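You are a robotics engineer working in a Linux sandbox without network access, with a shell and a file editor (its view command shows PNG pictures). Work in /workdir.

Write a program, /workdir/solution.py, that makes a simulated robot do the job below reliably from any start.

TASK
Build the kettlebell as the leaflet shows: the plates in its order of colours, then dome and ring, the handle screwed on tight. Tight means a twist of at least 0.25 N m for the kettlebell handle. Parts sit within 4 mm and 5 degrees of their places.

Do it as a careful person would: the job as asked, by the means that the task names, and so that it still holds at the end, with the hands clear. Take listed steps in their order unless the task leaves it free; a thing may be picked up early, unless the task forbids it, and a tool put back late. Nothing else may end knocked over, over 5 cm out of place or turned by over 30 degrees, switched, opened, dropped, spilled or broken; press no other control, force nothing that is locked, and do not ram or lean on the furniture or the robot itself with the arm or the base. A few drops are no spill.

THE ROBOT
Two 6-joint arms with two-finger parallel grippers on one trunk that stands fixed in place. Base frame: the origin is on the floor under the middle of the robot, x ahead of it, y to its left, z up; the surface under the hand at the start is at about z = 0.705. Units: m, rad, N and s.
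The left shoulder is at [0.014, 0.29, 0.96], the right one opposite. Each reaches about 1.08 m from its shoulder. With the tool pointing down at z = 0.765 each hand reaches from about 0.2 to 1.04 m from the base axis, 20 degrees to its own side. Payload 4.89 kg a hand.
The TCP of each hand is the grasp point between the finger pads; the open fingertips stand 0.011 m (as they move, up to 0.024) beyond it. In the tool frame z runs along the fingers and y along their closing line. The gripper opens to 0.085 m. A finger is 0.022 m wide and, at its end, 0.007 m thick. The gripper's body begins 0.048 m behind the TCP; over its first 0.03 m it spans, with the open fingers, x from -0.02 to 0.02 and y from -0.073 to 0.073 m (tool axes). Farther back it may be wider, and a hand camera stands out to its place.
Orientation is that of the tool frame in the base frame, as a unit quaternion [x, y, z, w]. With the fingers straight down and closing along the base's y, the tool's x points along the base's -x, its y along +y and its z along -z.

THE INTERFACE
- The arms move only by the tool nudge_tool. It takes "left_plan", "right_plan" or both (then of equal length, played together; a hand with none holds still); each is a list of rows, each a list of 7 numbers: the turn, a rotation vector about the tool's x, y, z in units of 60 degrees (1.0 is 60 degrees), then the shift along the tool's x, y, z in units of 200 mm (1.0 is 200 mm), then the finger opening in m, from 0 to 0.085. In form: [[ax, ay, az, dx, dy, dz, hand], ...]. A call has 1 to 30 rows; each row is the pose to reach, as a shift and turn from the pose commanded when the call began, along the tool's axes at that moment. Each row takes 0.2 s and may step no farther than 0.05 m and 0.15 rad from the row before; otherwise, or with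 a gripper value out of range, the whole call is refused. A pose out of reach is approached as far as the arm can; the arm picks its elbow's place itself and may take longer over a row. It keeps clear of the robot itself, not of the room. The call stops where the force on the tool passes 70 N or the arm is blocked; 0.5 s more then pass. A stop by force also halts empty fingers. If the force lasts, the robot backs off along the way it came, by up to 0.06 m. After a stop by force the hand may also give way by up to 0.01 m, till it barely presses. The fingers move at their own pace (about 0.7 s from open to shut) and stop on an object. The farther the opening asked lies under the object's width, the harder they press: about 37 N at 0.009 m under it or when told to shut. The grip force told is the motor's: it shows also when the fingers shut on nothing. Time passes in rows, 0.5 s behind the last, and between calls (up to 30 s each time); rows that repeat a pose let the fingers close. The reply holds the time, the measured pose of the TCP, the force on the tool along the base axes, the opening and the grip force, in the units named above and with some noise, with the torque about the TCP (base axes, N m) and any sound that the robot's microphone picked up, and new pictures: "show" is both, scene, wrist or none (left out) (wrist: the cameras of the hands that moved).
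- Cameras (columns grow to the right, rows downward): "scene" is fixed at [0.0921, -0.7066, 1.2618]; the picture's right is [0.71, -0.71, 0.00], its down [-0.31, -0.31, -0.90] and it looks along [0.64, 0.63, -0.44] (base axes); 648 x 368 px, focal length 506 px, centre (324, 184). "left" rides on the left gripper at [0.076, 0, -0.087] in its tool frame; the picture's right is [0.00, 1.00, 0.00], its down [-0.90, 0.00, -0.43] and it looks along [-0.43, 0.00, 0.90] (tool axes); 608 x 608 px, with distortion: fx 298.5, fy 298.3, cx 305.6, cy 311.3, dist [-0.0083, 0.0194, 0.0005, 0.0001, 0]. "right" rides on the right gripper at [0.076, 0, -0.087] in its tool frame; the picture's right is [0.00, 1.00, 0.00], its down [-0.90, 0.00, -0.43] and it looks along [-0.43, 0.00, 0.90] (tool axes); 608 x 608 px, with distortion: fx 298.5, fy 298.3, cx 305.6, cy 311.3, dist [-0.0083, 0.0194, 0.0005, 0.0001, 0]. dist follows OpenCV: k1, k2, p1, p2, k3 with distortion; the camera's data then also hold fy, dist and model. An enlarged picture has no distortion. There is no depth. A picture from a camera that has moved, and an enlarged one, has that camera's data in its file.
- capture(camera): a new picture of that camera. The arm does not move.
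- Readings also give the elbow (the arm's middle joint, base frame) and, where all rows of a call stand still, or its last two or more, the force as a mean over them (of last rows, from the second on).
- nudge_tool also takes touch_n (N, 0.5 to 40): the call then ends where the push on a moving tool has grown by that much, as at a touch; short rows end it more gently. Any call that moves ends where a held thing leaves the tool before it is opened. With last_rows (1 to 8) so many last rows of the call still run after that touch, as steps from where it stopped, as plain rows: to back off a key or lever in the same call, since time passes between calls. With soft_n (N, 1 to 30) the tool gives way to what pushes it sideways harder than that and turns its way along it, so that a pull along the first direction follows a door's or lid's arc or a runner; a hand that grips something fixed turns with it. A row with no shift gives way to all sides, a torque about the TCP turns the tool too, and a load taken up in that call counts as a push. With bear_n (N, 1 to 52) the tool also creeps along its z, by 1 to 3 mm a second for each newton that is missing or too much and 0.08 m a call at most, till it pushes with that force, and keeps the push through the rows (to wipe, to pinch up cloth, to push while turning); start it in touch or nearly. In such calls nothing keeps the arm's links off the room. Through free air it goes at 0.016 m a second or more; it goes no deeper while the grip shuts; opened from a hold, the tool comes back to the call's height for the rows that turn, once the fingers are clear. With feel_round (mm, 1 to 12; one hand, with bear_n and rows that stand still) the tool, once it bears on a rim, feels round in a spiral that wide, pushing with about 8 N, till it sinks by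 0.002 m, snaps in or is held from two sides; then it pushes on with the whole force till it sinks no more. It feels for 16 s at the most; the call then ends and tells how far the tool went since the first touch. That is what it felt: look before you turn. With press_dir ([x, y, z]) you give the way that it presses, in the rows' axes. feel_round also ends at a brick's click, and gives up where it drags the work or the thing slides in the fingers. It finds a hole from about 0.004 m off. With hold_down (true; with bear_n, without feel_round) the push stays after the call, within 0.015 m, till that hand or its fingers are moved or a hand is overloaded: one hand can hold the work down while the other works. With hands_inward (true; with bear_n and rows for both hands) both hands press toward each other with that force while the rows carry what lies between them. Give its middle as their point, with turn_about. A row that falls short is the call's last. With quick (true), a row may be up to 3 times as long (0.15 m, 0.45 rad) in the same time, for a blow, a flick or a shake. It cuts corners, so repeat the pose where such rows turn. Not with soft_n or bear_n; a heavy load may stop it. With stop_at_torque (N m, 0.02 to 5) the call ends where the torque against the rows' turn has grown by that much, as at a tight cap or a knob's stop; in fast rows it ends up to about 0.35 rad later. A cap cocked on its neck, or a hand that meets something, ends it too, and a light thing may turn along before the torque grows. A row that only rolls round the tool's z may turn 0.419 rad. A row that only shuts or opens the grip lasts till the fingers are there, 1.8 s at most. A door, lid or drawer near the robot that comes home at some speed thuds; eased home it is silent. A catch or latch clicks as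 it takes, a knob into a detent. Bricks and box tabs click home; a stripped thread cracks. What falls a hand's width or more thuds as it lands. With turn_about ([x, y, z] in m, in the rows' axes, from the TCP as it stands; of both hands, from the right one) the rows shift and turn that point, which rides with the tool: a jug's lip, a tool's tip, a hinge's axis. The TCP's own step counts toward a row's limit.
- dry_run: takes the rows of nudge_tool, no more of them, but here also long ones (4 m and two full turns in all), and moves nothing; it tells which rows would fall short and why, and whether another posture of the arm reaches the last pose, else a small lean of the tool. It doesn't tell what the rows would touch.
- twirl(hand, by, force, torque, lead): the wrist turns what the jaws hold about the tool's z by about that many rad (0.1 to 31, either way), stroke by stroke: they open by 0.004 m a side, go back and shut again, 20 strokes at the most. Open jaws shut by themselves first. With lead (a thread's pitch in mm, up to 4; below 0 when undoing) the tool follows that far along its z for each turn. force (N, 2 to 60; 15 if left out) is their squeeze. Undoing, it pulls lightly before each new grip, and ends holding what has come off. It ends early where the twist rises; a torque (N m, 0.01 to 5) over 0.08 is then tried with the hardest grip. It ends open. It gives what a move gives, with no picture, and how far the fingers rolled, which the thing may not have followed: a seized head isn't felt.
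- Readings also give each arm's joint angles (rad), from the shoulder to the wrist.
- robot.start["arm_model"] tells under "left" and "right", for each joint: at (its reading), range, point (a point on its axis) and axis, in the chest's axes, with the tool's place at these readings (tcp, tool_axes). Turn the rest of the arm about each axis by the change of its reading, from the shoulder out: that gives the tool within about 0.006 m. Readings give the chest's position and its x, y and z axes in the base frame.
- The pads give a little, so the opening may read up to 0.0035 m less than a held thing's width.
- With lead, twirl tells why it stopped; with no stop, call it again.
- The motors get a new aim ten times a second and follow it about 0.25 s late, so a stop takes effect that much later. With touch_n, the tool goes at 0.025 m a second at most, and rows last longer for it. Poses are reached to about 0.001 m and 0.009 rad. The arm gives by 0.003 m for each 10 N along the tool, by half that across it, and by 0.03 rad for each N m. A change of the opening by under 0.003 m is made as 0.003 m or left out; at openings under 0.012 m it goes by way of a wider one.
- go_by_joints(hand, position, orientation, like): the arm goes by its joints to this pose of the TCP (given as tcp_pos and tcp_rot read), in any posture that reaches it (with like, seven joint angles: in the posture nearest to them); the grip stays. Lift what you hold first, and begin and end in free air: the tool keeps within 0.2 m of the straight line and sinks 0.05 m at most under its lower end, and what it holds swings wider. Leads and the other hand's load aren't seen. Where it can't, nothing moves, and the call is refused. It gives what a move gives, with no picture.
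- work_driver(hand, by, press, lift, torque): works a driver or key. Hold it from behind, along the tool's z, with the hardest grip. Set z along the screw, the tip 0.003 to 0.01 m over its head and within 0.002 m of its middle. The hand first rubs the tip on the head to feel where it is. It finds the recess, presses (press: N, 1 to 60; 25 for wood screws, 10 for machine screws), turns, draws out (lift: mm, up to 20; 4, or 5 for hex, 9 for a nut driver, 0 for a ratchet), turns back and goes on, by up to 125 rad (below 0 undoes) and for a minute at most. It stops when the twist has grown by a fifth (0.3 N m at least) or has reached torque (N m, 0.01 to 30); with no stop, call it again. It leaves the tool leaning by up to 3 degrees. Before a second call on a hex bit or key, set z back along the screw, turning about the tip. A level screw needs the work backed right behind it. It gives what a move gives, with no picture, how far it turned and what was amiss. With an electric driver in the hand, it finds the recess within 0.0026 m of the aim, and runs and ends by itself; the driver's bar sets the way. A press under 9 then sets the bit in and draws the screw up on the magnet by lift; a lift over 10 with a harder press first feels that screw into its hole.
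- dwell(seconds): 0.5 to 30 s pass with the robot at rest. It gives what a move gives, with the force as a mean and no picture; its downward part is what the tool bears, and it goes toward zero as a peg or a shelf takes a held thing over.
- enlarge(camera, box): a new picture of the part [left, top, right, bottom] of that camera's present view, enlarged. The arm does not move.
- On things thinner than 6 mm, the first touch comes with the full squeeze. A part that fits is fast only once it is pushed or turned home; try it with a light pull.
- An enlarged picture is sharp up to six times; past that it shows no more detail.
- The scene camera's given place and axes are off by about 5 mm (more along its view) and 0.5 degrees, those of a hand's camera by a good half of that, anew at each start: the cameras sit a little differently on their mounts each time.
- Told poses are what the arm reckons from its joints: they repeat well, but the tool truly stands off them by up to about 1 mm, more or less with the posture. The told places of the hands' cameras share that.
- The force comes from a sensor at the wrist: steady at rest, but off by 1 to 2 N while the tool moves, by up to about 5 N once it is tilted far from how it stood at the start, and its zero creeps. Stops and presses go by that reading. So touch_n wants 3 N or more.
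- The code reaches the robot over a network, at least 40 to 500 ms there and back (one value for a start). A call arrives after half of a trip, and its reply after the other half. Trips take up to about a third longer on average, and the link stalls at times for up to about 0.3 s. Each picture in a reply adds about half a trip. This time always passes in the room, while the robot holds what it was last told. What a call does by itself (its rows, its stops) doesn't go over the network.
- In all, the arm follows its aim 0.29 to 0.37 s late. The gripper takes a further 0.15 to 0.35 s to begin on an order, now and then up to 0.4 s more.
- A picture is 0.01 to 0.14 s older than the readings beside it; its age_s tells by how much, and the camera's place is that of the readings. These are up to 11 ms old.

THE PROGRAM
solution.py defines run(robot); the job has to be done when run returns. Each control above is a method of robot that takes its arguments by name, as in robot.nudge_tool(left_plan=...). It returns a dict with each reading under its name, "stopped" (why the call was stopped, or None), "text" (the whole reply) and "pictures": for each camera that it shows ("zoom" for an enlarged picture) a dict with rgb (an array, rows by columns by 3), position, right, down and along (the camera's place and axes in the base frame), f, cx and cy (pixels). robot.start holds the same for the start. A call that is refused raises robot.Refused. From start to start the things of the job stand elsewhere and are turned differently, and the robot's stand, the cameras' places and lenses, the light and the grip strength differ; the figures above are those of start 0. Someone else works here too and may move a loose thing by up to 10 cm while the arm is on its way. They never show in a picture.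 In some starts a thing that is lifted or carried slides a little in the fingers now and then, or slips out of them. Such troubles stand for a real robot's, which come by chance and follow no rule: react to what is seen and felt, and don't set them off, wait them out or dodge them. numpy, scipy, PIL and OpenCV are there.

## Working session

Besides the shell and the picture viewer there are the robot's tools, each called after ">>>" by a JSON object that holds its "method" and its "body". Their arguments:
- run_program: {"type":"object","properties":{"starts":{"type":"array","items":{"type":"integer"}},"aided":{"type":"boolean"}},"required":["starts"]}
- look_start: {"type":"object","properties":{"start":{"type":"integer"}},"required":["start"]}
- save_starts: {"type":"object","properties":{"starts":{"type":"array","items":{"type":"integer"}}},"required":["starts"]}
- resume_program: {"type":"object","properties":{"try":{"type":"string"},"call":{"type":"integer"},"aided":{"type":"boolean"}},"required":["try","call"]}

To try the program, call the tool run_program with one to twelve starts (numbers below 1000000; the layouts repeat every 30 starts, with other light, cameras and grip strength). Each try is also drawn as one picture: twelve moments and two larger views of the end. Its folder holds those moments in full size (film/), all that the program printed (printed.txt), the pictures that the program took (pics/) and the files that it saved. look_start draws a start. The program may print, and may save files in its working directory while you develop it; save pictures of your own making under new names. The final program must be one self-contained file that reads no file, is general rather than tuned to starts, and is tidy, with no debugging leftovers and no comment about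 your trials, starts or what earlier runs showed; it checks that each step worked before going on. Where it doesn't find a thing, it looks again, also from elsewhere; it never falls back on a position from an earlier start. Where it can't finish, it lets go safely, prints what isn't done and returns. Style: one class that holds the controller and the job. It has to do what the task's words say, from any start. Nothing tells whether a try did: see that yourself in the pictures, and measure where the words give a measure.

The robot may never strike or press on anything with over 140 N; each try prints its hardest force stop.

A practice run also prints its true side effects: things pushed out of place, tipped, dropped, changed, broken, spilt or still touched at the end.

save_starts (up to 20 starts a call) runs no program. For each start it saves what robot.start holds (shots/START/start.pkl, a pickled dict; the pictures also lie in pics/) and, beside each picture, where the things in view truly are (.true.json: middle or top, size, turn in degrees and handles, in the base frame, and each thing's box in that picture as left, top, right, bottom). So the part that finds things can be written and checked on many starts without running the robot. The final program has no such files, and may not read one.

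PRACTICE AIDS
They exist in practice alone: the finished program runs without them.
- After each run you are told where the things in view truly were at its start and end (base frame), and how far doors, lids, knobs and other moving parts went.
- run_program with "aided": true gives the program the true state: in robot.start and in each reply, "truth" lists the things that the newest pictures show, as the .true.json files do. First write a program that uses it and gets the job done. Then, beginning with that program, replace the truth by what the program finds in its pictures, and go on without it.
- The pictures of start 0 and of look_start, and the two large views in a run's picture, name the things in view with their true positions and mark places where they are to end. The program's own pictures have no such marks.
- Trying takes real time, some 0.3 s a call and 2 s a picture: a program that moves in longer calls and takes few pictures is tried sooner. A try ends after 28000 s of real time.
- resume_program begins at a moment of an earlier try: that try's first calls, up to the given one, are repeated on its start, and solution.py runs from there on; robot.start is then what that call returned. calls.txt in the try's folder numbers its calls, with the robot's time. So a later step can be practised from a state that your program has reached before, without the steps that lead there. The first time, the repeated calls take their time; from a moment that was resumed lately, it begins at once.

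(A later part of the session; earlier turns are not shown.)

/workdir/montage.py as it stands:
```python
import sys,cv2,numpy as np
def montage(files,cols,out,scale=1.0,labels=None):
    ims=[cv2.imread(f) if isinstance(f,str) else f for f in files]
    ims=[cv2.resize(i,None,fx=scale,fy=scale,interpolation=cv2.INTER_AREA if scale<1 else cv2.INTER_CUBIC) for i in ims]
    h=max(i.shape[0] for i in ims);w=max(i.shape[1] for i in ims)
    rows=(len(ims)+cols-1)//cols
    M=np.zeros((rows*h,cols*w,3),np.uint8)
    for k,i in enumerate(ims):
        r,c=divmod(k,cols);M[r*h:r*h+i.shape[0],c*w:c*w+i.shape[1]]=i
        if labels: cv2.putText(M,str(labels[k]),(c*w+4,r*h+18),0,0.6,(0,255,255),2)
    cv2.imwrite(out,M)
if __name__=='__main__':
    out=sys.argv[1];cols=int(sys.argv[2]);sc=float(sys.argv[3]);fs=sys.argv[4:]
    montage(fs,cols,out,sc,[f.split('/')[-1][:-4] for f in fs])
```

>>> {"method": "run_program", "body": {"starts": [2,9,11,18,24,27], "aided": true}}

```text
start 2: the program ran to its end; ended at 56 s after 42 calls; force stops 0; side effects: none; picture: runs/010_start2/film.png
truly, at the start (base frame, m): kettlebell foot middle [0.685, 0.124, 0.802], turned -101.0 degrees; weight plate middle [0.702, -0.058, 0.778], turned -90.0 degrees; weight plate middle [0.702, -0.097, 0.764], turned -90.0 degrees; weight plate middle [0.702, -0.136, 0.781], turned -90.0 degrees; weight plate middle [0.702, -0.175, 0.772], turned -90.0 degrees; weight plate middle [0.702, -0.214, 0.764], turned -90.0 degrees; weight plate middle [0.702, -0.253, 0.778], turned -90.0 degrees; weight plate middle [0.702, -0.292, 0.772], turned -90.0 degrees; kettlebell dome middle [0.705, 0.492, 0.724], turned -90.0 degrees; lock ring middle [0.675, 0.347, 0.715], turned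 -90.0 degrees; kettlebell handle middle [0.77, 0.377, 0.767], turned -90.0 degrees; plate tray middle [0.702, -0.175, 0.725], turned -90.0 degrees; handle tray middle [0.73, 0.417, 0.716], turned -90.0 degrees; kettlebell leaflet middle [1.039, 0.422, 0.838], turned -82.0 degrees
truly, at the end (base frame, m): kettlebell foot middle [0.685, 0.124, 0.802], turned -101.0 degrees; weight plate middle [0.702, -0.058, 0.778], turned -90.0 degrees; weight plate middle [0.702, -0.097, 0.764], turned -90.0 degrees; weight plate middle [0.702, -0.136, 0.781], turned -90.0 degrees; weight plate middle [0.702, -0.175, 0.772], turned -90.0 degrees; weight plate middle [0.702, -0.214, 0.764], turned -90.0 degrees; weight plate middle [0.702, -0.253, 0.778], turned -90.0 degrees; weight plate middle [0.702, -0.292, 0.772], turned -90.0 degrees; kettlebell dome middle [0.705, 0.492, 0.724], turned -90.0 degrees; lock ring middle [0.675, 0.347, 0.715], turned -90.0 degrees; kettlebell handle middle [0.77, 0.377, 0.767], turned -90.0 degrees; plate tray middle [0.702, -0.175, 0.725], turned -90.0 degrees; handle tray middle [0.73, 0.417, 0.716], turned -90.0 degrees; kettlebell leaflet middle [1.039, 0.422, 0.838], turned -82.0 degrees; coffee mill drawer middle [0.818, -0.52, 0.737], slid to 0.0 (shut 0.0, open 0.075); coffee mill middle [0.84, -0.52, 0.788], turned -90.0 degrees
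truly, parts that move: coffee mill crank turns from 0 (shut) to 360 (open) degrees: 0 at the start, 0 to 0 on the way, 0 at the end; coffee mill drawer slides from 0 (shut) to 75 (open) mm: 0 at the start, 0 to 0 on the way, 0 at the end
-0.002   1.     -0.0001] F [-0.1  0.5  0.1] M [-0.07 -0.03 -0.01] op 0.085 0.1 q [0.112 0.265 0.    1.299 1.637 1.58  0.113]  
[4.9]  right p [ 0.662  -0.2497  1.1389] z [ 0.074   0.0001 -0.9973] y [-0.002   1.     -0.0001] F [0.3 0.1 0.1] M [-0.02  0.06  0.02] op 0.085 0.1 q [0.061 0.241 0.    1.33  1.646 1.576 0.059]  
[11.7]  right p [ 0.5501 -0.3001  0.9994] z [1. 0. 0.] y [ 0.     -1.      0.0028] F [-0.4 -1.2  3.4] M [-0.06  0.54  0.22] op 0.085 0.0 q [-0.058 -0.068  0.     2.45   0.812 -1.511 -0.003]  
[15.9]  left p [0.6854 0.1241 0.9497] z [-0.     -0.0028 -1.    ] y [ 1.     -0.0028  0.    ] F [-0.1  1.   0.1] M [-0.13 -0.03  0.  ] op 0.085 0.1 q [ 0.246  0.518  0.     1.41   1.93   1.567 -1.328]  
[20.3]  left p [0.6842 0.1238 0.9501] z [ 0.004  0.    -1.   ] y [-0.002  1.    -0.   ] F [0.3 1.1 0.8] M [-0.16  0.03  0.03] op 0.085 0.0 q [0.248 0.517 0.    1.412 1.932 1.573 0.25 ]  
[24.8]  left p [0.6857 0.1242 0.9502] z [-0.0042  0.0042 -1.    ] y [-1.     -0.      0.0042] F [0.4 0.7 0.3] M [-0.1   0.03  0.01] op 0.085 0.1 q [0.248 0.524 0.    1.401 1.92  1.574 1.819]  
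[26.9]  left p [0.6841 0.2    1.0199] z [ 0.0014 -0.0014 -1.    ] y [-1.      0.0028 -0.0014] F [-0.2  0.5  0.1] M [-0.07 -0.06 -0.01] op 0.085 0.1 q [0.134 0.401 0.    1.4   1.803 1.571 1.705]  
[31.8]  left p [0.705  0.4922 0.8004] z [ 0.002 -0.002 -1.   ] y [ 0.     1.    -0.002] F [0.2 0.6 0.4] M [-0.08  0.02  0.01] op 0.085 0.1 q [-0.321  0.616  0.     1.696  2.313  1.567 -0.319]  
[36.2]  left p [0.6753 0.3475 0.7795] z [-0.006  0.004 -1.   ] y [0.    1.    0.004] F [0.4 0.1 0.9] M [-0.02  0.04  0.01] op 0.085 0.0 q [-0.099  0.602  0.     1.794  2.391  1.574 -0.098]  
[41.9]  left p [0.77   0.3766 0.9009] z [ 0.0014 -0.0014 -1.    ] y [1.     0.0057 0.0014] F [-0.6  0.8  0.1] M [-0.11 -0.08  0.02] op 0.085 0.1 q [-0.129  0.609  0.     1.4    2.011  1.569 -1.695]  
[49.3]  right p [ 0.5788 -0.0975  0.7845] z [ 0.9853 -0.0039 -0.1705] y [-0.0046 -1.     -0.0039] F [-1.4 -1.3  2.8] M [-0.02  0.43  0.24] op 0.0254 0.1 q [ 0.538  0.7    0.     2.042  0.969 -2.105  0.108]  
[52.3]  right p [ 0.5787 -0.2142  0.7862] z [ 0.9851 -0.001  -0.172 ] y [-0.0018 -1.     -0.0041] F [-0.7 -1.5  2.6] M [0.01 0.37 0.23] op 0.0254 0.0 q [ 0.239  0.616  0.     2.285  1.152 -1.806  0.045]  
[55.1]  right p [ 0.5789 -0.2919  0.7934] z [ 0.9844 -0.0046 -0.176 ] y [-0.0039 -1.      0.0046] F [-0.7 -1.4  2.8] M [-0.02  0.41  0.24] op 0.0254 0.1 q [-0.019  0.56   0.     2.402  1.216 -1.555 -0.007]

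start 9: the program ran to its end; ended at 59 s after 42 calls; force stops 0; side effects: none; picture: runs/010_start9/film.png
truly, at the start (base frame, m): kettlebell foot middle [0.794, 0.017, 0.802], turned -97.0 degrees; weight plate middle [0.802, -0.158, 0.778], turned -90.0 degrees; weight plate middle [0.802, -0.197, 0.764], turned -90.0 degrees; weight plate middle [0.802, -0.236, 0.781], turned -90.0 degrees; weight plate middle [0.802, -0.275, 0.772], turned -90.0 degrees; weight plate middle [0.802, -0.314, 0.764], turned -90.0 degrees; weight plate middle [0.802, -0.353, 0.778], turned -90.0 degrees; weight plate middle [0.802, -0.392, 0.772], turned -90.0 degrees; kettlebell dome middle [0.8, 0.405, 0.724], turned -100.0 degrees; lock ring middle [0.746, 0.267, 0.715], turned -100.0 degrees; kettlebell handle middle [0.845, 0.28, 0.767], turned -100.0 degrees; plate tray middle [0.802, -0.275, 0.725], turned -90.0 degrees; handle tray middle [0.812, 0.326, 0.716], turned -100.0 degrees
truly, at the end (base frame, m): kettlebell foot middle [0.794, 0.017, 0.802], turned -97.0 degrees; weight plate middle [0.802, -0.158, 0.778], turned -90.0 degrees; weight plate middle [0.802, -0.197, 0.764], turned -90.0 degrees; weight plate middle [0.802, -0.236, 0.781], turned -90.0 degrees; weight plate middle [0.802, -0.275, 0.772], turned -90.0 degrees; weight plate middle [0.802, -0.314, 0.764], turned -90.0 degrees; weight plate middle [0.802, -0.353, 0.778], turned -90.0 degrees; weight plate middle [0.802, -0.392, 0.772], turned -90.0 degrees; kettlebell dome middle [0.8, 0.405, 0.724], turned -100.0 degrees; lock ring middle [0.746, 0.267, 0.715], turned -100.0 degrees; kettlebell handle middle [0.845, 0.28, 0.767], turned -100.0 degrees; plate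 tray middle [0.802, -0.275, 0.725], turned -90.0 degrees; handle tray middle [0.812, 0.326, 0.716], turned -100.0 degrees; kettlebell leaflet middle [1.116, 0.322, 0.838], turned -97.0 degrees; coffee mill drawer middle [0.918, -0.62, 0.737], slid to 0.0 (shut 0.0, open 0.075); coffee mill middle [0.94, -0.62, 0.788], turned -90.0 degrees
truly, parts that move: coffee mill drawer slides from 0 (shut) to 75 (open) mm: 0 at the start, 0 to 0 on the way, 0 at the end
  left p [0.6617 0.2196 1.1388] z [ 0.076   0.     -0.9971] y [0. 1. 0.] F [ 0.1  0.3 -0.2] M [-0.05  0.   -0.01] op 0.0853 0.1 q [0.112 0.264 0.    1.302 1.639 1.578 0.112]  
[4.4]  right p [ 0.6619 -0.2493  1.1391] z [ 0.074  -0.0021 -0.9973] y [ 0.0021  1.     -0.0019] F [-0.1  0.2 -0.6] M [ 0.   -0.01  0.  ] op 0.0853 0.0 q [0.063 0.243 0.    1.326 1.642 1.578 0.066]  
[11.2]  right p [ 0.5502 -0.3002  1.0001] z [1.     0.0028 0.0028] y [ 0.0028 -1.      0.0028] F [-0.7  1.6 -3. ] M [ 0.05 -0.33 -0.32] op 0.0853 0.0 q [-0.059 -0.068  0.     2.452  0.815 -1.51  -0.002]  
[15.4]  left p [0.7941 0.0175 0.9499] z [-0.      0.0028 -1.    ] y [1.     0.0014 0.    ] F [ 0.7 -0.3 -0.7] M [ 0.05  0.1  -0.03] op 0.0853 0.0 q [ 0.34   0.911  0.     0.733  1.644  1.573 -1.227]  
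[20.4]  left p [0.7938 0.0174 0.9494] z [ 0.     0.002 -1.   ] y [0.004 1.    0.002] F [-0.1 -0.4  0.1] M [ 0.05 -0.01  0.  ] op 0.0853 0.0 q [0.342 0.909 0.    0.735 1.646 1.573 0.337]  
[25.4]  left p [0.7939 0.0165 0.9502] z [ 0. -0. -1.] y [-1.     -0.0028  0.    ] F [0.1 0.1 0.1] M [-0.01  0.02 -0.02] op 0.0853 0.0 q [0.342 0.911 0.    0.733 1.644 1.571 1.916]  
[28.0]  left p [0.7938 0.0935 1.0198] z [ 0. -0. -1.] y [-1.     -0.0028  0.    ] F [ 0.  -0.9 -0.6] M [ 0.13 -0.01  0.  ] op 0.0853 0.1 q [0.251 0.784 0.    0.785 1.569 1.571 1.826]  
[33.1]  left p [0.8014 0.4042 0.799 ] z [ 0.002 -0.004 -1.   ] y [ 0.     1.    -0.004] F [ 0.2 -0.4 -0.3] M [ 0.05  0.03 -0.01] op 0.0853 0.1 q [-0.162  0.792  0.     1.367  2.159  1.566 -0.162]  
[37.7]  left p [0.7454 0.2674 0.7803] z [-0.006  0.002 -1.   ] y [0.    1.    0.002] F [ 0.7 -0.1  0.3] M [ 0.02  0.1  -0.01] op 0.0853 0.1 q [0.028 0.745 0.    1.515 2.257 1.573 0.028]  
[43.7]  left p [0.8457 0.2792 0.9002] z [ 0.  0. -1.] y [ 0.9844 -0.176   0.    ] F [ 0.2  0.  -0.1] M [0.01 0.04 0.  ] op 0.0853 0.1 q [ 0.009  0.817  0.     1.033  1.852  1.571 -1.738]  
[51.3]  right p [ 0.679  -0.1971  0.7855] z [ 0.9849  0.     -0.1733] y [ 0. -1.  0.] F [-1.4  1.4 -3.3] M [ 0.   -0.41 -0.26] op 0.0252 0.1 q [ 0.222  0.707  0.     2.009  0.965 -1.789  0.04 ]  
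[54.5]  right p [ 0.6789 -0.3146  0.7865] z [ 0.9849  0.     -0.1733] y [ 0. -1.  0.] F [-1.3  0.7 -3.4] M [ 0.01 -0.44 -0.18] op 0.0252 0.0 q [-0.075  0.656  0.     2.149  1.058 -1.496 -0.012]  
[57.5]  right p [ 0.6786 -0.3921  0.7933] z [ 0.9849  0.     -0.1733] y [ 0. -1.  0.] F [-0.4  1.  -3.3] M [ 0.   -0.4  -0.21] op 0.0252 0.2 q [-0.286  0.625  0.     2.189  1.059 -1.29  -0.051]

start 11: the program ran to its end; ended at 55 s after 42 calls; force stops 0; side effects: none; picture: runs/010_start11/film.png
truly, at the start (base frame, m): kettlebell foot middle [0.736, 0.063, 0.802], turned -88.0 degrees; weight plate middle [0.766, -0.108, 0.778], turned -92.0 degrees; weight plate middle [0.764, -0.147, 0.764], turned -92.0 degrees; weight plate middle [0.763, -0.186, 0.781], turned -92.0 degrees; weight plate middle [0.762, -0.225, 0.772], turned -92.0 degrees; weight plate middle [0.76, -0.264, 0.764], turned -92.0 degrees; weight plate middle [0.759, -0.303, 0.778], turned -92.0 degrees; weight plate middle [0.758, -0.342, 0.772], turned -92.0 degrees; kettlebell dome middle [0.76, 0.388, 0.724], turned -101.0 degrees; lock ring middle [0.702, 0.252, 0.715], turned -101.0 degrees; kettlebell handle middle [0.801, 0.263, 0.767], turned -101.0 degrees; handle tray middle [0.77, 0.31, 0.716], turned -101.0 degrees; plate tray middle [0.762, -0.225, 0.725], turned -92.0 degrees; coffee mill crank middle [0.89, -0.637, 0.903], turned to 0.0 degrees (shut 0.0, open 360.0); coffee mill middle [0.89, -0.57, 0.788], turned -90.0 degrees; coffee mill drawer middle [0.868, -0.57, 0.737], slid to 0.0 (shut 0.0, open 0.075)
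truly, at the end (base frame, m): kettlebell foot middle [0.736, 0.063, 0.802], turned -88.0 degrees; weight plate middle [0.766, -0.108, 0.778], turned -92.0 degrees; weight plate middle [0.764, -0.147, 0.764], turned -92.0 degrees; weight plate middle [0.763, -0.186, 0.781], turned -92.0 degrees; weight plate middle [0.762, -0.225, 0.772], turned -92.0 degrees; weight plate middle [0.76, -0.264, 0.764], turned -92.0 degrees; weight plate middle [0.759, -0.303, 0.778], turned -92.0 degrees; weight plate middle [0.758, -0.342, 0.772], turned -92.0 degrees; kettlebell dome middle [0.76, 0.388, 0.724], turned -101.0 degrees; lock ring middle [0.702, 0.252, 0.715], turned -101.0 degrees; kettlebell handle middle [0.801, 0.263, 0.767], turned -101.0 degrees; plate tray middle [0.762, -0.225, 0.725], turned -92.0 degrees; handle tray middle [0.77, 0.31, 0.716], turned -101.0 degrees; kettlebell leaflet middle [1.076, 0.379, 0.838], turned -88.0 degrees; coffee mill drawer middle [0.868, -0.57, 0.737], slid to 0.0 (shut 0.0, open 0.075); coffee mill middle [0.89, -0.57, 0.788], turned -90.0 degrees
truly, parts that move: coffee mill crank turns from 0 (shut) to 360 (open) degrees: 0 at the start, 0 to 0 on the way, 0 at the end; coffee mill drawer slides from 0 (shut) to 75 (open) mm: 0 at the start, 0 to 0 on the way, 0 at the end
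393] z [ 0.074   0.     -0.9973] y [0. 1. 0.] F [ 0.  -0.1  0.2] M [0.01 0.01 0.01] op 0.0851 0.1 q [0.11  0.265 0.    1.297 1.635 1.58  0.112]  
[4.6]  right p [ 0.6616 -0.2501  1.1387] z [ 0.074   0.002  -0.9973] y [-0.0001  1.      0.002 ] F [-0.1  0.1  0.1] M [ 0.   -0.03  0.  ] op 0.0851 0.1 q [0.061 0.241 0.    1.33  1.644 1.574 0.061]  
[11.3]  right p [ 0.5497 -0.2999  0.9996] z [ 1.     -0.0014  0.0014] y [-0.0014 -1.     -0.0014] F [0.7 1.3 1.5] M [ 0.03  0.3  -0.12] op 0.0851 0.0 q [-0.056 -0.068  0.     2.452  0.817 -1.515  0.002]  
[15.5]  left p [0.7359 0.0628 0.9501] z [-0.0014 -0.0014 -1.    ] y [ 1.     -0.     -0.0014] F [0.2 0.2 0.5] M [-0.02  0.04  0.02] op 0.0851 0.1 q [ 0.309  0.696  0.     1.117  1.812  1.569 -1.262]  
[19.9]  left p [0.7358 0.0629 0.9495] z [ 0.002  0.    -1.   ] y [0. 1. 0.] F [0.2 0.1 0.4] M [-0.02  0.04  0.02] op 0.0851 0.0 q [0.311 0.695 0.    1.122 1.819 1.573 0.311]  
[24.3]  left p [0.7363 0.063  0.9498] z [ 0.0014  0.0042 -1.    ] y [-1.      0.0057 -0.0014] F [ 0.2 -0.2  0.7] M [0.03 0.03 0.02] op 0.0851 0.0 q [0.311 0.696 0.    1.117 1.813 1.574 1.878]  
[26.4]  left p [0.7358 0.1393 1.0201] z [-0.0028 -0.0028 -1.    ] y [-1.     -0.0028  0.0028] F [-0.3 -0.5  0. ] M [ 0.07 -0.04  0.  ] op 0.0851 0.0 q [0.208 0.576 0.    1.133 1.705 1.567 1.784]  
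[31.1]  left p [0.7595 0.3881 0.8003] z [ 0.  0. -1.] y [-0.004  1.     0.   ] F [0.2 0.2 0.4] M [-0.03  0.03  0.01] op 0.0851 0.0 q [-0.147  0.71   0.     1.518  2.229  1.571 -0.143]  
[35.5]  left p [0.7027 0.2515 0.7797] z [ 0.  0. -1.] y [-0.004  1.     0.   ] F [ 0.1 -0.4  0.5] M [0.05 0.01 0.03] op 0.0851 0.0 q [0.054 0.677 0.    1.653 2.328 1.571 0.056]  
[41.3]  left p [0.8012 0.2623 0.9007] z [-0.0028  0.0003 -1.    ] y [ 0.9801 -0.1984 -0.0028] F [0.1 0.2 0.5] M [-0.03  0.02  0.01] op 0.0851 0.1 q [ 0.031  0.717  0.     1.21   1.923  1.571 -1.737]  
[48.3]  right p [ 0.6406 -0.1428  0.786 ] z [ 0.9847 -0.0349 -0.1705] y [-0.0356 -0.9994 -0.0012] F [1.  1.1 1.4] M [-0.03  0.27 -0.11] op 0.0253 0.1 q [ 0.389  0.714  0.     1.991  0.948 -1.988  0.079]  
[51.3]  right p [ 0.6359 -0.2597  0.7859] z [ 0.9847 -0.0349 -0.1705] y [-0.0356 -0.9994 -0.0012] F [0.9 0.6 1. ] M [-0.02  0.2  -0.03] op 0.0253 0.0 q [ 0.099  0.642  0.     2.201  1.1   -1.703  0.024]  
[54.1]  right p [ 0.6337 -0.3371  0.7941] z [ 0.9838 -0.0353 -0.176 ] y [-0.0351 -0.9994  0.0045] F [0.6 1.1 1. ] M [-0.02  0.21 -0.11] op 0.0253 0.1 q [-0.129  0.59   0.     2.288  1.129 -1.478 -0.023]

start 18: the program ran to its end; ended at 57 s after 42 calls; force stops 0; side effects: none; picture: runs/010_start18/film.png
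truly, at the start (base frame, m): kettlebell foot middle [0.628, 0.068, 0.802], turned -102.0 degrees; weight plate middle [0.652, -0.108, 0.778], turned -90.0 degrees; weight plate middle [0.652, -0.147, 0.764], turned -90.0 degrees; weight plate middle [0.652, -0.186, 0.781], turned -90.0 degrees; weight plate middle [0.652, -0.225, 0.772], turned -90.0 degrees; weight plate middle [0.652, -0.264, 0.764], turned -90.0 degrees; weight plate middle [0.652, -0.303, 0.778], turned -90.0 degrees; weight plate middle [0.652, -0.342, 0.772], turned -90.0 degrees; kettlebell dome middle [0.691, 0.414, 0.724], turned -109.0 degrees; lock ring middle [0.615, 0.286, 0.715], turned -109.0 degrees; kettlebell handle middle [0.715, 0.284, 0.767], turned -109.0 degrees; plate tray middle [0.652, -0.225, 0.725], turned -90.0 degrees; handle tray middle [0.69, 0.335, 0.716], turned -109.0 degrees; coffee mill middle [0.79, -0.57, 0.788], turned -90.0 degrees; coffee mill drawer middle [0.768, -0.57, 0.737], slid to 0.0 (shut 0.0, open 0.075)
truly, at the end (base frame, m): kettlebell foot middle [0.628, 0.068, 0.802], turned -102.0 degrees; weight plate middle [0.652, -0.108, 0.778], turned -90.0 degrees; weight plate middle [0.652, -0.147, 0.764], turned -90.0 degrees; weight plate middle [0.652, -0.186, 0.781], turned -90.0 degrees; weight plate middle [0.652, -0.225, 0.772], turned -90.0 degrees; weight plate middle [0.652, -0.264, 0.764], turned -90.0 degrees; weight plate middle [0.652, -0.303, 0.778], turned -90.0 degrees; weight plate middle [0.652, -0.342, 0.772], turned -90.0 degrees; kettlebell dome middle [0.691, 0.414, 0.724], turned -109.0 degrees; lock ring middle [0.615, 0.286, 0.715], turned -109.0 degrees; kettlebell handle middle [0.715, 0.284, 0.767], turned -109.0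 degrees; plate tray middle [0.652, -0.225, 0.725], turned -90.0 degrees; handle tray middle [0.69, 0.335, 0.716], turned -109.0 degrees; kettlebell leaflet middle [0.993, 0.359, 0.838], turned -94.0 degrees; coffee mill drawer middle [0.768, -0.57, 0.737], slid to 0.0 (shut 0.0, open 0.075); coffee mill middle [0.79, -0.57, 0.788], turned -90.0 degrees
truly, parts that move: coffee mill drawer slides from 0 (shut) to 75 (open) mm: 0 at the start, 0 to 0 on the way, 0 at the end; coffee mill crank turns from 0 (shut) to 360 (open) degrees: 0 at the start, 0 to 0 on the way, 0 at the end
-0.2  0.2 -0.2] M [-0.03 -0.05 -0.03] op 0.0851 0.1 q [0.11  0.264 0.    1.3   1.639 1.576 0.11 ]  
[4.1]  right p [ 0.6616 -0.25    1.1386] z [ 0.076  -0.002  -0.9971] y [ 0.0001  1.     -0.002 ] F [-0.2 -0.2 -0.5] M [ 0.01 -0.04  0.  ] op 0.0851 0.0 q [0.061 0.241 0.    1.33  1.646 1.576 0.061]  
[10.8]  right p [ 0.5506 -0.3     0.9998] z [1.     0.0028 0.    ] y [ 0.0028 -1.      0.    ] F [ 0.1  0.1 -2.6] M [ 0.   -0.41  0.1 ] op 0.0851 0.1 q [-0.061 -0.068  0.     2.45   0.812 -1.506 -0.002]  
[15.0]  left p [0.6284 0.0682 0.9489] z [ 0.0028  0.0057 -1.    ] y [ 1.     -0.0014  0.0028] F [0.2 0.3 0.7] M [-0.05  0.02 -0.01] op 0.0851 0.0 q [ 0.354  0.469  0.     1.489  1.96   1.578 -1.216]  
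[19.7]  left p [0.6279 0.0685 0.9503] z [-0.006 -0.002 -1.   ] y [ 0.002  1.    -0.002] F [0.1 0.  0.4] M [-0.01  0.01 -0.01] op 0.0851 0.1 q [0.351 0.468 0.    1.487 1.951 1.567 0.349]  
[24.4]  left p [0.6279 0.0683 0.95  ] z [ 0.0042 -0.0042 -1.    ] y [-1.     -0.0028 -0.0042] F [0.  0.3 0.3] M [-0.06  0.   -0.01] op 0.0851 0.0 q [0.353 0.464 0.    1.494 1.963 1.569 1.927]  
[26.8]  left p [0.6278 0.1438 1.0204] z [-0.0014  0.0042 -1.    ] y [-1.     -0.0028  0.0014] F [ 0.3  0.2 -0.2] M [-0.02  0.04 -0.01] op 0.0851 0.1 q [0.241 0.332 0.    1.494 1.824 1.574 1.815]  
[31.7]  left p [0.6918 0.4133 0.7996] z [ 0.002 -0.002 -1.   ] y [ 0.     1.    -0.002] F [0.4 0.  0.6] M [ 0.01  0.05 -0.02] op 0.0851 0.0 q [-0.204  0.586  0.     1.754  2.34   1.567 -0.204]  
[36.2]  left p [0.6148 0.2871 0.7797] z [ 0.     0.002 -1.   ] y [0.    1.    0.002] F [0.3 0.2 0.5] M [-0.04  0.03  0.  ] op 0.0851 0.1 q [-0.002  0.52   0.     1.951  2.471  1.573  0.   ]  
[42.3]  left p [0.7151 0.2832 0.8995] z [-0.0056  0.0009 -1.    ] y [ 0.9457 -0.325  -0.0056] F [-0.1  0.1  0.4] M [-0.01 -0.01 -0.01] op 0.0851 0.1 q [ 0.005  0.524  0.     1.543  2.059  1.573 -1.897]  
[49.7]  right p [ 0.5286 -0.1475  0.7857] z [ 0.9849 -0.0056 -0.1733] y [-0.0056 -1.      0.0005] F [-0.3 -0.5 -2.4] M [ 0.   -0.38  0.18] op 0.0253 0.1 q [ 0.487  0.627  0.     2.253  1.114 -2.054  0.091]  
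[52.8]  right p [ 0.5298 -0.264   0.7862] z [ 0.9849  0.0013 -0.1733] y [ 0.0015 -1.      0.0013] F [-0.1  0.1 -2.7] M [-0.01 -0.42  0.09] op 0.0253 0.0 q [ 0.091  0.572  0.     2.487  1.314 -1.66   0.014]  
[55.6]  right p [ 0.5292 -0.3415  0.7936] z [ 0.9849  0.0013 -0.1733] y [ 0.0015 -1.      0.0013] F [-0.2 -0.2 -2.4] M [-0.01 -0.38  0.13] op 0.0253 0.0 q [-0.257  0.534  0.     2.595  1.377 -1.318 -0.047]

start 24: the program ran to its end; ended at 63 s after 42 calls; force stops 0; side effects: none; picture: runs/010_start24/film.png
truly, at the start (base frame, m): kettlebell foot middle [0.745, 0.038, 0.802], turned -110.0 degrees; weight plate middle [0.752, -0.108, 0.778], turned -90.0 degrees; weight plate middle [0.752, -0.147, 0.764], turned -90.0 degrees; weight plate middle [0.752, -0.186, 0.781], turned -90.0 degrees; weight plate middle [0.752, -0.225, 0.772], turned -90.0 degrees; weight plate middle [0.752, -0.264, 0.764], turned -90.0 degrees; weight plate middle [0.752, -0.303, 0.778], turned -90.0 degrees; weight plate middle [0.752, -0.342, 0.772], turned -90.0 degrees; kettlebell dome middle [0.783, 0.431, 0.724], turned -118.0 degrees; lock ring middle [0.689, 0.316, 0.715], turned -118.0 degrees; kettlebell handle middle [0.787, 0.299, 0.767], turned -118.0 degrees; plate tray middle [0.752, -0.225, 0.725], turned -90.0 degrees; handle tray middle [0.77, 0.353, 0.716], turned -118.0 degrees; coffee mill crank middle [0.89, -0.637, 0.903], turned to 0.0 degrees (shut 0.0, open 360.0)
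truly, at the end (base frame, m): kettlebell foot middle [0.745, 0.038, 0.802], turned -110.0 degrees; weight plate middle [0.752, -0.108, 0.778], turned -90.0 degrees; weight plate middle [0.752, -0.147, 0.764], turned -90.0 degrees; weight plate middle [0.752, -0.186, 0.781], turned -90.0 degrees; weight plate middle [0.752, -0.225, 0.772], turned -90.0 degrees; weight plate middle [0.752, -0.264, 0.764], turned -90.0 degrees; weight plate middle [0.752, -0.303, 0.778], turned -90.0 degrees; weight plate middle [0.752, -0.342, 0.772], turned -90.0 degrees; kettlebell dome middle [0.783, 0.431, 0.724], turned -118.0 degrees; lock ring middle [0.689, 0.316, 0.715], turned -118.0 degrees; kettlebell handle middle [0.787, 0.299, 0.767], turned -118.0 degrees; plate tray middle [0.752, -0.225, 0.725], turned -90.0 degrees; handle tray middle [0.77, 0.353, 0.716], turned -118.0 degrees; kettlebell leaflet middle [1.093, 0.376, 0.838], turned -96.0 degrees; coffee mill drawer middle [0.868, -0.57, 0.737], slid to 0.0 (shut 0.0, open 0.075); coffee mill middle [0.89, -0.57, 0.788], turned -90.0 degrees
truly, parts that move: coffee mill crank turns from 0 (shut) to 360 (open) degrees: 0 at the start, 0 to 0 on the way, 0 at the end; coffee mill drawer slides from 0 (shut) to 75 (open) mm: 0 at the start, 0 to 0 on the way, 0 at the end
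F [0.3 0.2 0. ] M [-0.02  0.04  0.  ] op 0.0853 0.1 q [0.112 0.264 0.    1.3   1.641 1.58  0.11 ]  
[4.4]  right p [ 0.6618 -0.2501  1.1395] z [ 0.074  -0.002  -0.9973] y [ 0.0001  1.     -0.002 ] F [ 0.   0.6 -0.7] M [-0.08 -0.03 -0.01] op 0.0853 0.1 q [0.061 0.241 0.    1.328 1.642 1.578 0.063]  
[11.6]  right p [ 0.55   -0.3001  0.9993] z [ 1.     -0.      0.0028] y [ 0.     -1.     -0.0028] F [-5.9  4.1 -4.1] M [ 0.05 -0.58 -0.52] op 0.0853 0.1 q [-0.058 -0.068  0.     2.452  0.817 -1.513  0.002]  
[15.9]  left p [0.7442 0.0377 0.9497] z [-0.0042 -0.0014 -1.    ] y [ 1.      0.0014 -0.0042] F [ 0.7  0.  -0.2] M [0.02 0.09 0.01] op 0.0853 0.1 q [ 0.337  0.749  0.     1.028  1.773  1.567 -1.232]  
[21.2]  left p [0.7449 0.0381 0.9506] z [-0.002 -0.002 -1.   ] y [-0.     1.    -0.002] F [0.7 0.1 0.2] M [0.03 0.1  0.01] op 0.0853 0.1 q [0.337 0.747 0.    1.028 1.775 1.569 0.335]  
[26.5]  left p [0.7451 0.0384 0.9498] z [-0.0042  0.0042 -1.    ] y [-1.     -0.      0.0042] F [ 0.4 -0.3  0.6] M [0.04 0.06 0.02] op 0.0853 0.1 q [0.337 0.75  0.    1.023 1.77  1.573 1.908]  
[29.4]  left p [0.7442 0.1141 1.0194] z [ 0.0042 -0.0014 -1.    ] y [-1.     -0.     -0.0042] F [ 0.6 -0.2 -0.4] M [ 0.05  0.08 -0.01] op 0.0853 0.0 q [0.241 0.621 0.    1.063 1.688 1.569 1.812]  
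[35.1]  left p [0.7835 0.4309 0.8005] z [ 0.004  0.    -1.   ] y [-0.002  1.    -0.   ] F [ 0.3 -0.4  0.4] M [0.06 0.01 0.03] op 0.0853 0.1 q [-0.201  0.754  0.     1.436  2.194  1.571 -0.199]  
[40.0]  left p [0.6889 0.316  0.7802] z [-0.004 -0.002 -1.   ] y [ 0.006  1.    -0.002] F [0.6 0.3 0.2] M [-0.03  0.05  0.  ] op 0.0853 0.1 q [-0.049  0.63   0.     1.74   2.367  1.569 -0.054]  
[46.6]  left p [0.787  0.2994 0.8998] z [-0.001   0.0017 -1.    ] y [ 0.8838 -0.4679 -0.0017] F [0.2 0.3 0.7] M [-0.03  0.01  0.  ] op 0.0853 0.0 q [-0.017  0.668  0.     1.3    1.967  1.571 -2.075]  
[54.5]  right p [ 0.6296 -0.1475  0.7848] z [ 0.9836  0.0044 -0.1803] y [ 0.0041 -1.     -0.0018] F [-4.5  3.9 -4.6] M [-0.04 -0.77 -0.48] op 0.0252 0.1 q [ 0.367  0.693  0.     2.044  0.972 -1.927  0.07 ]  
[58.0]  right p [ 0.6288 -0.2636  0.7855] z [ 0.9854  0.0031 -0.1705] y [ 0.0026 -1.     -0.0031] F [-4.7  4.  -4.3] M [-0.05 -0.73 -0.51] op 0.0252 0.1 q [ 0.065  0.632  0.     2.238  1.127 -1.632  0.014]  
[61.3]  right p [ 0.6287 -0.3422  0.793 ] z [ 0.9844 -0.0031 -0.176 ] y [-0.0026 -1.      0.0031] F [-4.7  3.8 -4.6] M [-0.04 -0.77 -0.46] op 0.0252 0.1 q [-0.171  0.585  0.     2.311  1.147 -1.407 -0.033]

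start 27: the program ran to its end; ended at 65 s after 42 calls; force stops 0; side effects: none; picture: runs/010_start27/film.png
truly, at the start (base frame, m): kettlebell foot middle [0.72, 0.144, 0.802], turned -102.0 degrees; weight plate middle [0.658, -0.06, 0.778], turned -76.0 degrees; weight plate middle [0.667, -0.098, 0.764], turned -76.0 degrees; weight plate middle [0.676, -0.136, 0.781], turned -76.0 degrees; weight plate middle [0.685, -0.173, 0.772], turned -76.0 degrees; weight plate middle [0.695, -0.211, 0.764], turned -76.0 degrees; weight plate middle [0.704, -0.249, 0.778], turned -76.0 degrees; weight plate middle [0.713, -0.287, 0.772], turned -76.0 degrees; kettlebell dome middle [0.723, 0.478, 0.724], turned -106.0 degrees; lock ring middle [0.654, 0.347, 0.715], turned -106.0 degrees; kettlebell handle middle [0.753, 0.349, 0.767], turned -106.0 degrees; plate tray middle [0.685, -0.173, 0.725], turned -76.0 degrees; handle tray middle [0.726, 0.399, 0.716], turned -106.0 degrees
truly, at the end (base frame, m): kettlebell foot middle [0.72, 0.144, 0.802], turned -102.0 degrees; weight plate middle [0.658, -0.06, 0.778], turned -76.0 degrees; weight plate middle [0.667, -0.098, 0.764], turned -76.0 degrees; weight plate middle [0.676, -0.136, 0.781], turned -76.0 degrees; weight plate middle [0.685, -0.173, 0.772], turned -76.0 degrees; weight plate middle [0.695, -0.211, 0.764], turned -76.0 degrees; weight plate middle [0.704, -0.249, 0.778], turned -76.0 degrees; weight plate middle [0.713, -0.287, 0.772], turned -76.0 degrees; kettlebell dome middle [0.723, 0.478, 0.724], turned -106.0 degrees; lock ring middle [0.654, 0.347, 0.715], turned -106.0 degrees; kettlebell handle middle [0.753, 0.349, 0.767], turned -106.0 degrees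; plate tray middle [0.685, -0.173, 0.725], turned -76.0 degrees; handle tray middle [0.726, 0.399, 0.716], turned -106.0 degrees; kettlebell leaflet middle [1.012, 0.403, 0.838], turned -94.0 degrees; coffee mill drawer middle [0.818, -0.52, 0.737], slid to 0.0 (shut 0.0, open 0.075); coffee mill middle [0.84, -0.52, 0.788], turned -90.0 degrees
truly, parts that move: coffee mill crank turns from 0 (shut) to 360 (open) degrees: 0 at the start, 0 to 0 on the way, 0 at the end; coffee mill drawer slides from 0 (shut) to 75 (open) mm: 0 at the start, 0 to 0 on the way, 0 at the end
. 1. 0.] F [0.  0.2 0.4] M [-0.02  0.03  0.  ] op 0.0851 0.1 q [0.112 0.264 0.    1.304 1.642 1.58  0.112]  
[4.8]  right p [ 0.6623 -0.2496  1.1392] z [ 0.072   0.0001 -0.9974] y [-0.002   1.     -0.0001] F [-0.4  0.1  0. ] M [-0.04 -0.04 -0.02] op 0.0851 0.1 q [0.063 0.244 0.    1.325 1.641 1.576 0.059]  
[12.0]  right p [ 0.5503 -0.2997  0.9998] z [1.     0.     0.0057] y [ 0. -1.  0.] F [ 1.  -1.   0.3] M [0.11 0.17 0.11] op 0.0851 0.1 q [-0.056 -0.066  0.     2.454  0.82  -1.515  0.   ]  
[16.3]  left p [0.7202 0.1442 0.9501] z [-0.0057  0.     -1.    ] y [ 1.     -0.0028 -0.0057] F [-0.5  0.3  0.7] M [-0.04 -0.07  0.01] op 0.0851 0.1 q [ 0.208  0.578  0.     1.312  1.885  1.569 -1.365]  
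[21.8]  left p [0.7203 0.1434 0.9499] z [ 0.004 -0.002 -1.   ] y [-0.004  1.    -0.002] F [-0.4  0.5  0.2] M [-0.06 -0.06  0.02] op 0.0851 0.1 q [0.208 0.574 0.    1.321 1.899 1.569 0.211]  
[27.4]  left p [0.7199 0.1439 0.9504] z [ 0.0028  0.0028 -1.    ] y [-1.      0.0028 -0.0028] F [-1.   0.7  0.2] M [-0.11 -0.14  0.02] op 0.0851 0.1 q [0.209 0.574 0.    1.321 1.897 1.576 1.778]  
[30.6]  left p [0.7202 0.2207 1.02  ] z [-0.0042 -0.0014 -1.    ] y [-1.      0.0014  0.0042] F [ 0.  -0.1  0. ] M [ 0.   -0.03  0.  ] op 0.0851 0.0 q [0.098 0.471 0.    1.297 1.765 1.569 1.665]  
[36.0]  left p [0.7227 0.478  0.8001] z [-0.002  0.002 -1.   ] y [0.    1.    0.002] F [-0.7  0.7  0.4] M [-0.09 -0.09  0.02] op 0.0851 0.1 q [-0.29   0.646  0.     1.639  2.285  1.573 -0.29 ]  
[40.9]  left p [0.6548 0.346  0.78  ] z [ 0.008 -0.002 -1.   ] y [ 0.     1.    -0.002] F [-0.8  0.3  0.5] M [-0.05 -0.11  0.01] op 0.0851 0.0 q [-0.103  0.564  0.     1.869  2.44   1.569 -0.101]  
[47.5]  left p [0.753  0.3484 0.8995] z [-0.0012  0.0016 -1.    ] y [ 0.9612 -0.2758 -0.0016] F [-0.1  0.   0.2] M [ 0.02 -0.03 -0.01] op 0.0851 0.1 q [-0.091  0.579  0.     1.452  2.03   1.573 -1.939]  
[56.4]  right p [ 0.5487 -0.1281  0.7853] z [ 0.9548  0.2416 -0.173 ] y [ 0.245  -0.9695 -0.0017] F [ 1.  -0.9  0.3] M [0.11 0.22 0.15] op 0.0253 0.1 q [ 0.34   0.618  0.     2.288  1.162 -1.662  0.016]  
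[59.9]  right p [ 0.5755 -0.2412  0.7853] z [ 0.9552  0.2401 -0.1732] y [ 0.2438 -0.9698 -0.0001] F [ 0.7 -1.   0.3] M [0.11 0.19 0.14] op 0.0253 0.1 q [-0.047  0.59   0.     2.398  1.236 -1.283 -0.052]  
[63.2]  right p [ 0.5944 -0.3164  0.7937] z [ 0.9552  0.2401 -0.1732] y [ 0.2438 -0.9698 -0.0001] F [ 0.7 -1.1  0.4] M [0.11 0.22 0.14] op 0.0253 0.0 q [-0.304  0.562  0.     2.402  1.189 -1.031 -0.105]
```

```bash
cd /workdir; ls runs; ls runs/010*
```

```text
002_start1
004_start23
005_start3
006_start3
007_start3
008_start3
009_start3
010_start11
010_start18
010_start2
010_start24
010_start27
010_start9
runs/010_start11:
calls.txt
data.pkl
film
film.png
pics
printed.txt
solution.py

runs/010_start18:
calls.txt
data.pkl
film
film.png
pics
printed.txt
solution.py

runs/010_start2:
calls.txt
data.pkl
film
film.png
pics
printed.txt
solution.py

runs/010_start24:
calls.txt
data.pkl
film
film.png
pics
printed.txt
solution.py

runs/010_start27:
calls.txt
data.pkl
film
film.png
pics
printed.txt
solution.py

runs/010_start9:
calls.txt
data.pkl
film
film.png
pics
printed.txt
solution.py
```

```bash
cd /workdir; python3 - <<'EOF'
import pickle,glob
from montage import *
ims=[];lab=[];ims2=[];lab2=[]
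for st in (2,9,11,18,24,27):
    D,T=pickle.load(open(f'runs/010_start{st}/data.pkl','rb'))
    for k in (0,1,14,16):
        ims.append(D[k][2]['rgb'][...,::-1].copy());lab.append(f'{st} {D[k][0]}')
    for k in (3,4,12,13,15,18):
        ims2.append(D[k][2]['rgb'][...,::-1].copy());lab2.append(f'{st} {D[k][0]}')
print([(i,d[0]) for i,d in enumerate(D)])
montage(ims[:12],4,'tmp/a.png',0.62,lab); montage(ims2,6,'tmp/b.png',0.42,lab2)
EOF
```

```text
[(0, 'survey'), (1, 'survey'), (2, 'cal'), (3, 'calz'), (4, 'calz'), (5, 'cal'), (6, 'calz'), (7, 'calz'), (8, 'cal'), (9, 'calz'), (10, 'calz'), (11, 'over'), (12, 'overz'), (13, 'dome'), (14, 'ring'), (15, 'kettlebell handle'), (16, 'foot'), (17, 'footz'), (18, 'plate1'), (19, 'plate4'), (20, 'plate6')]
```

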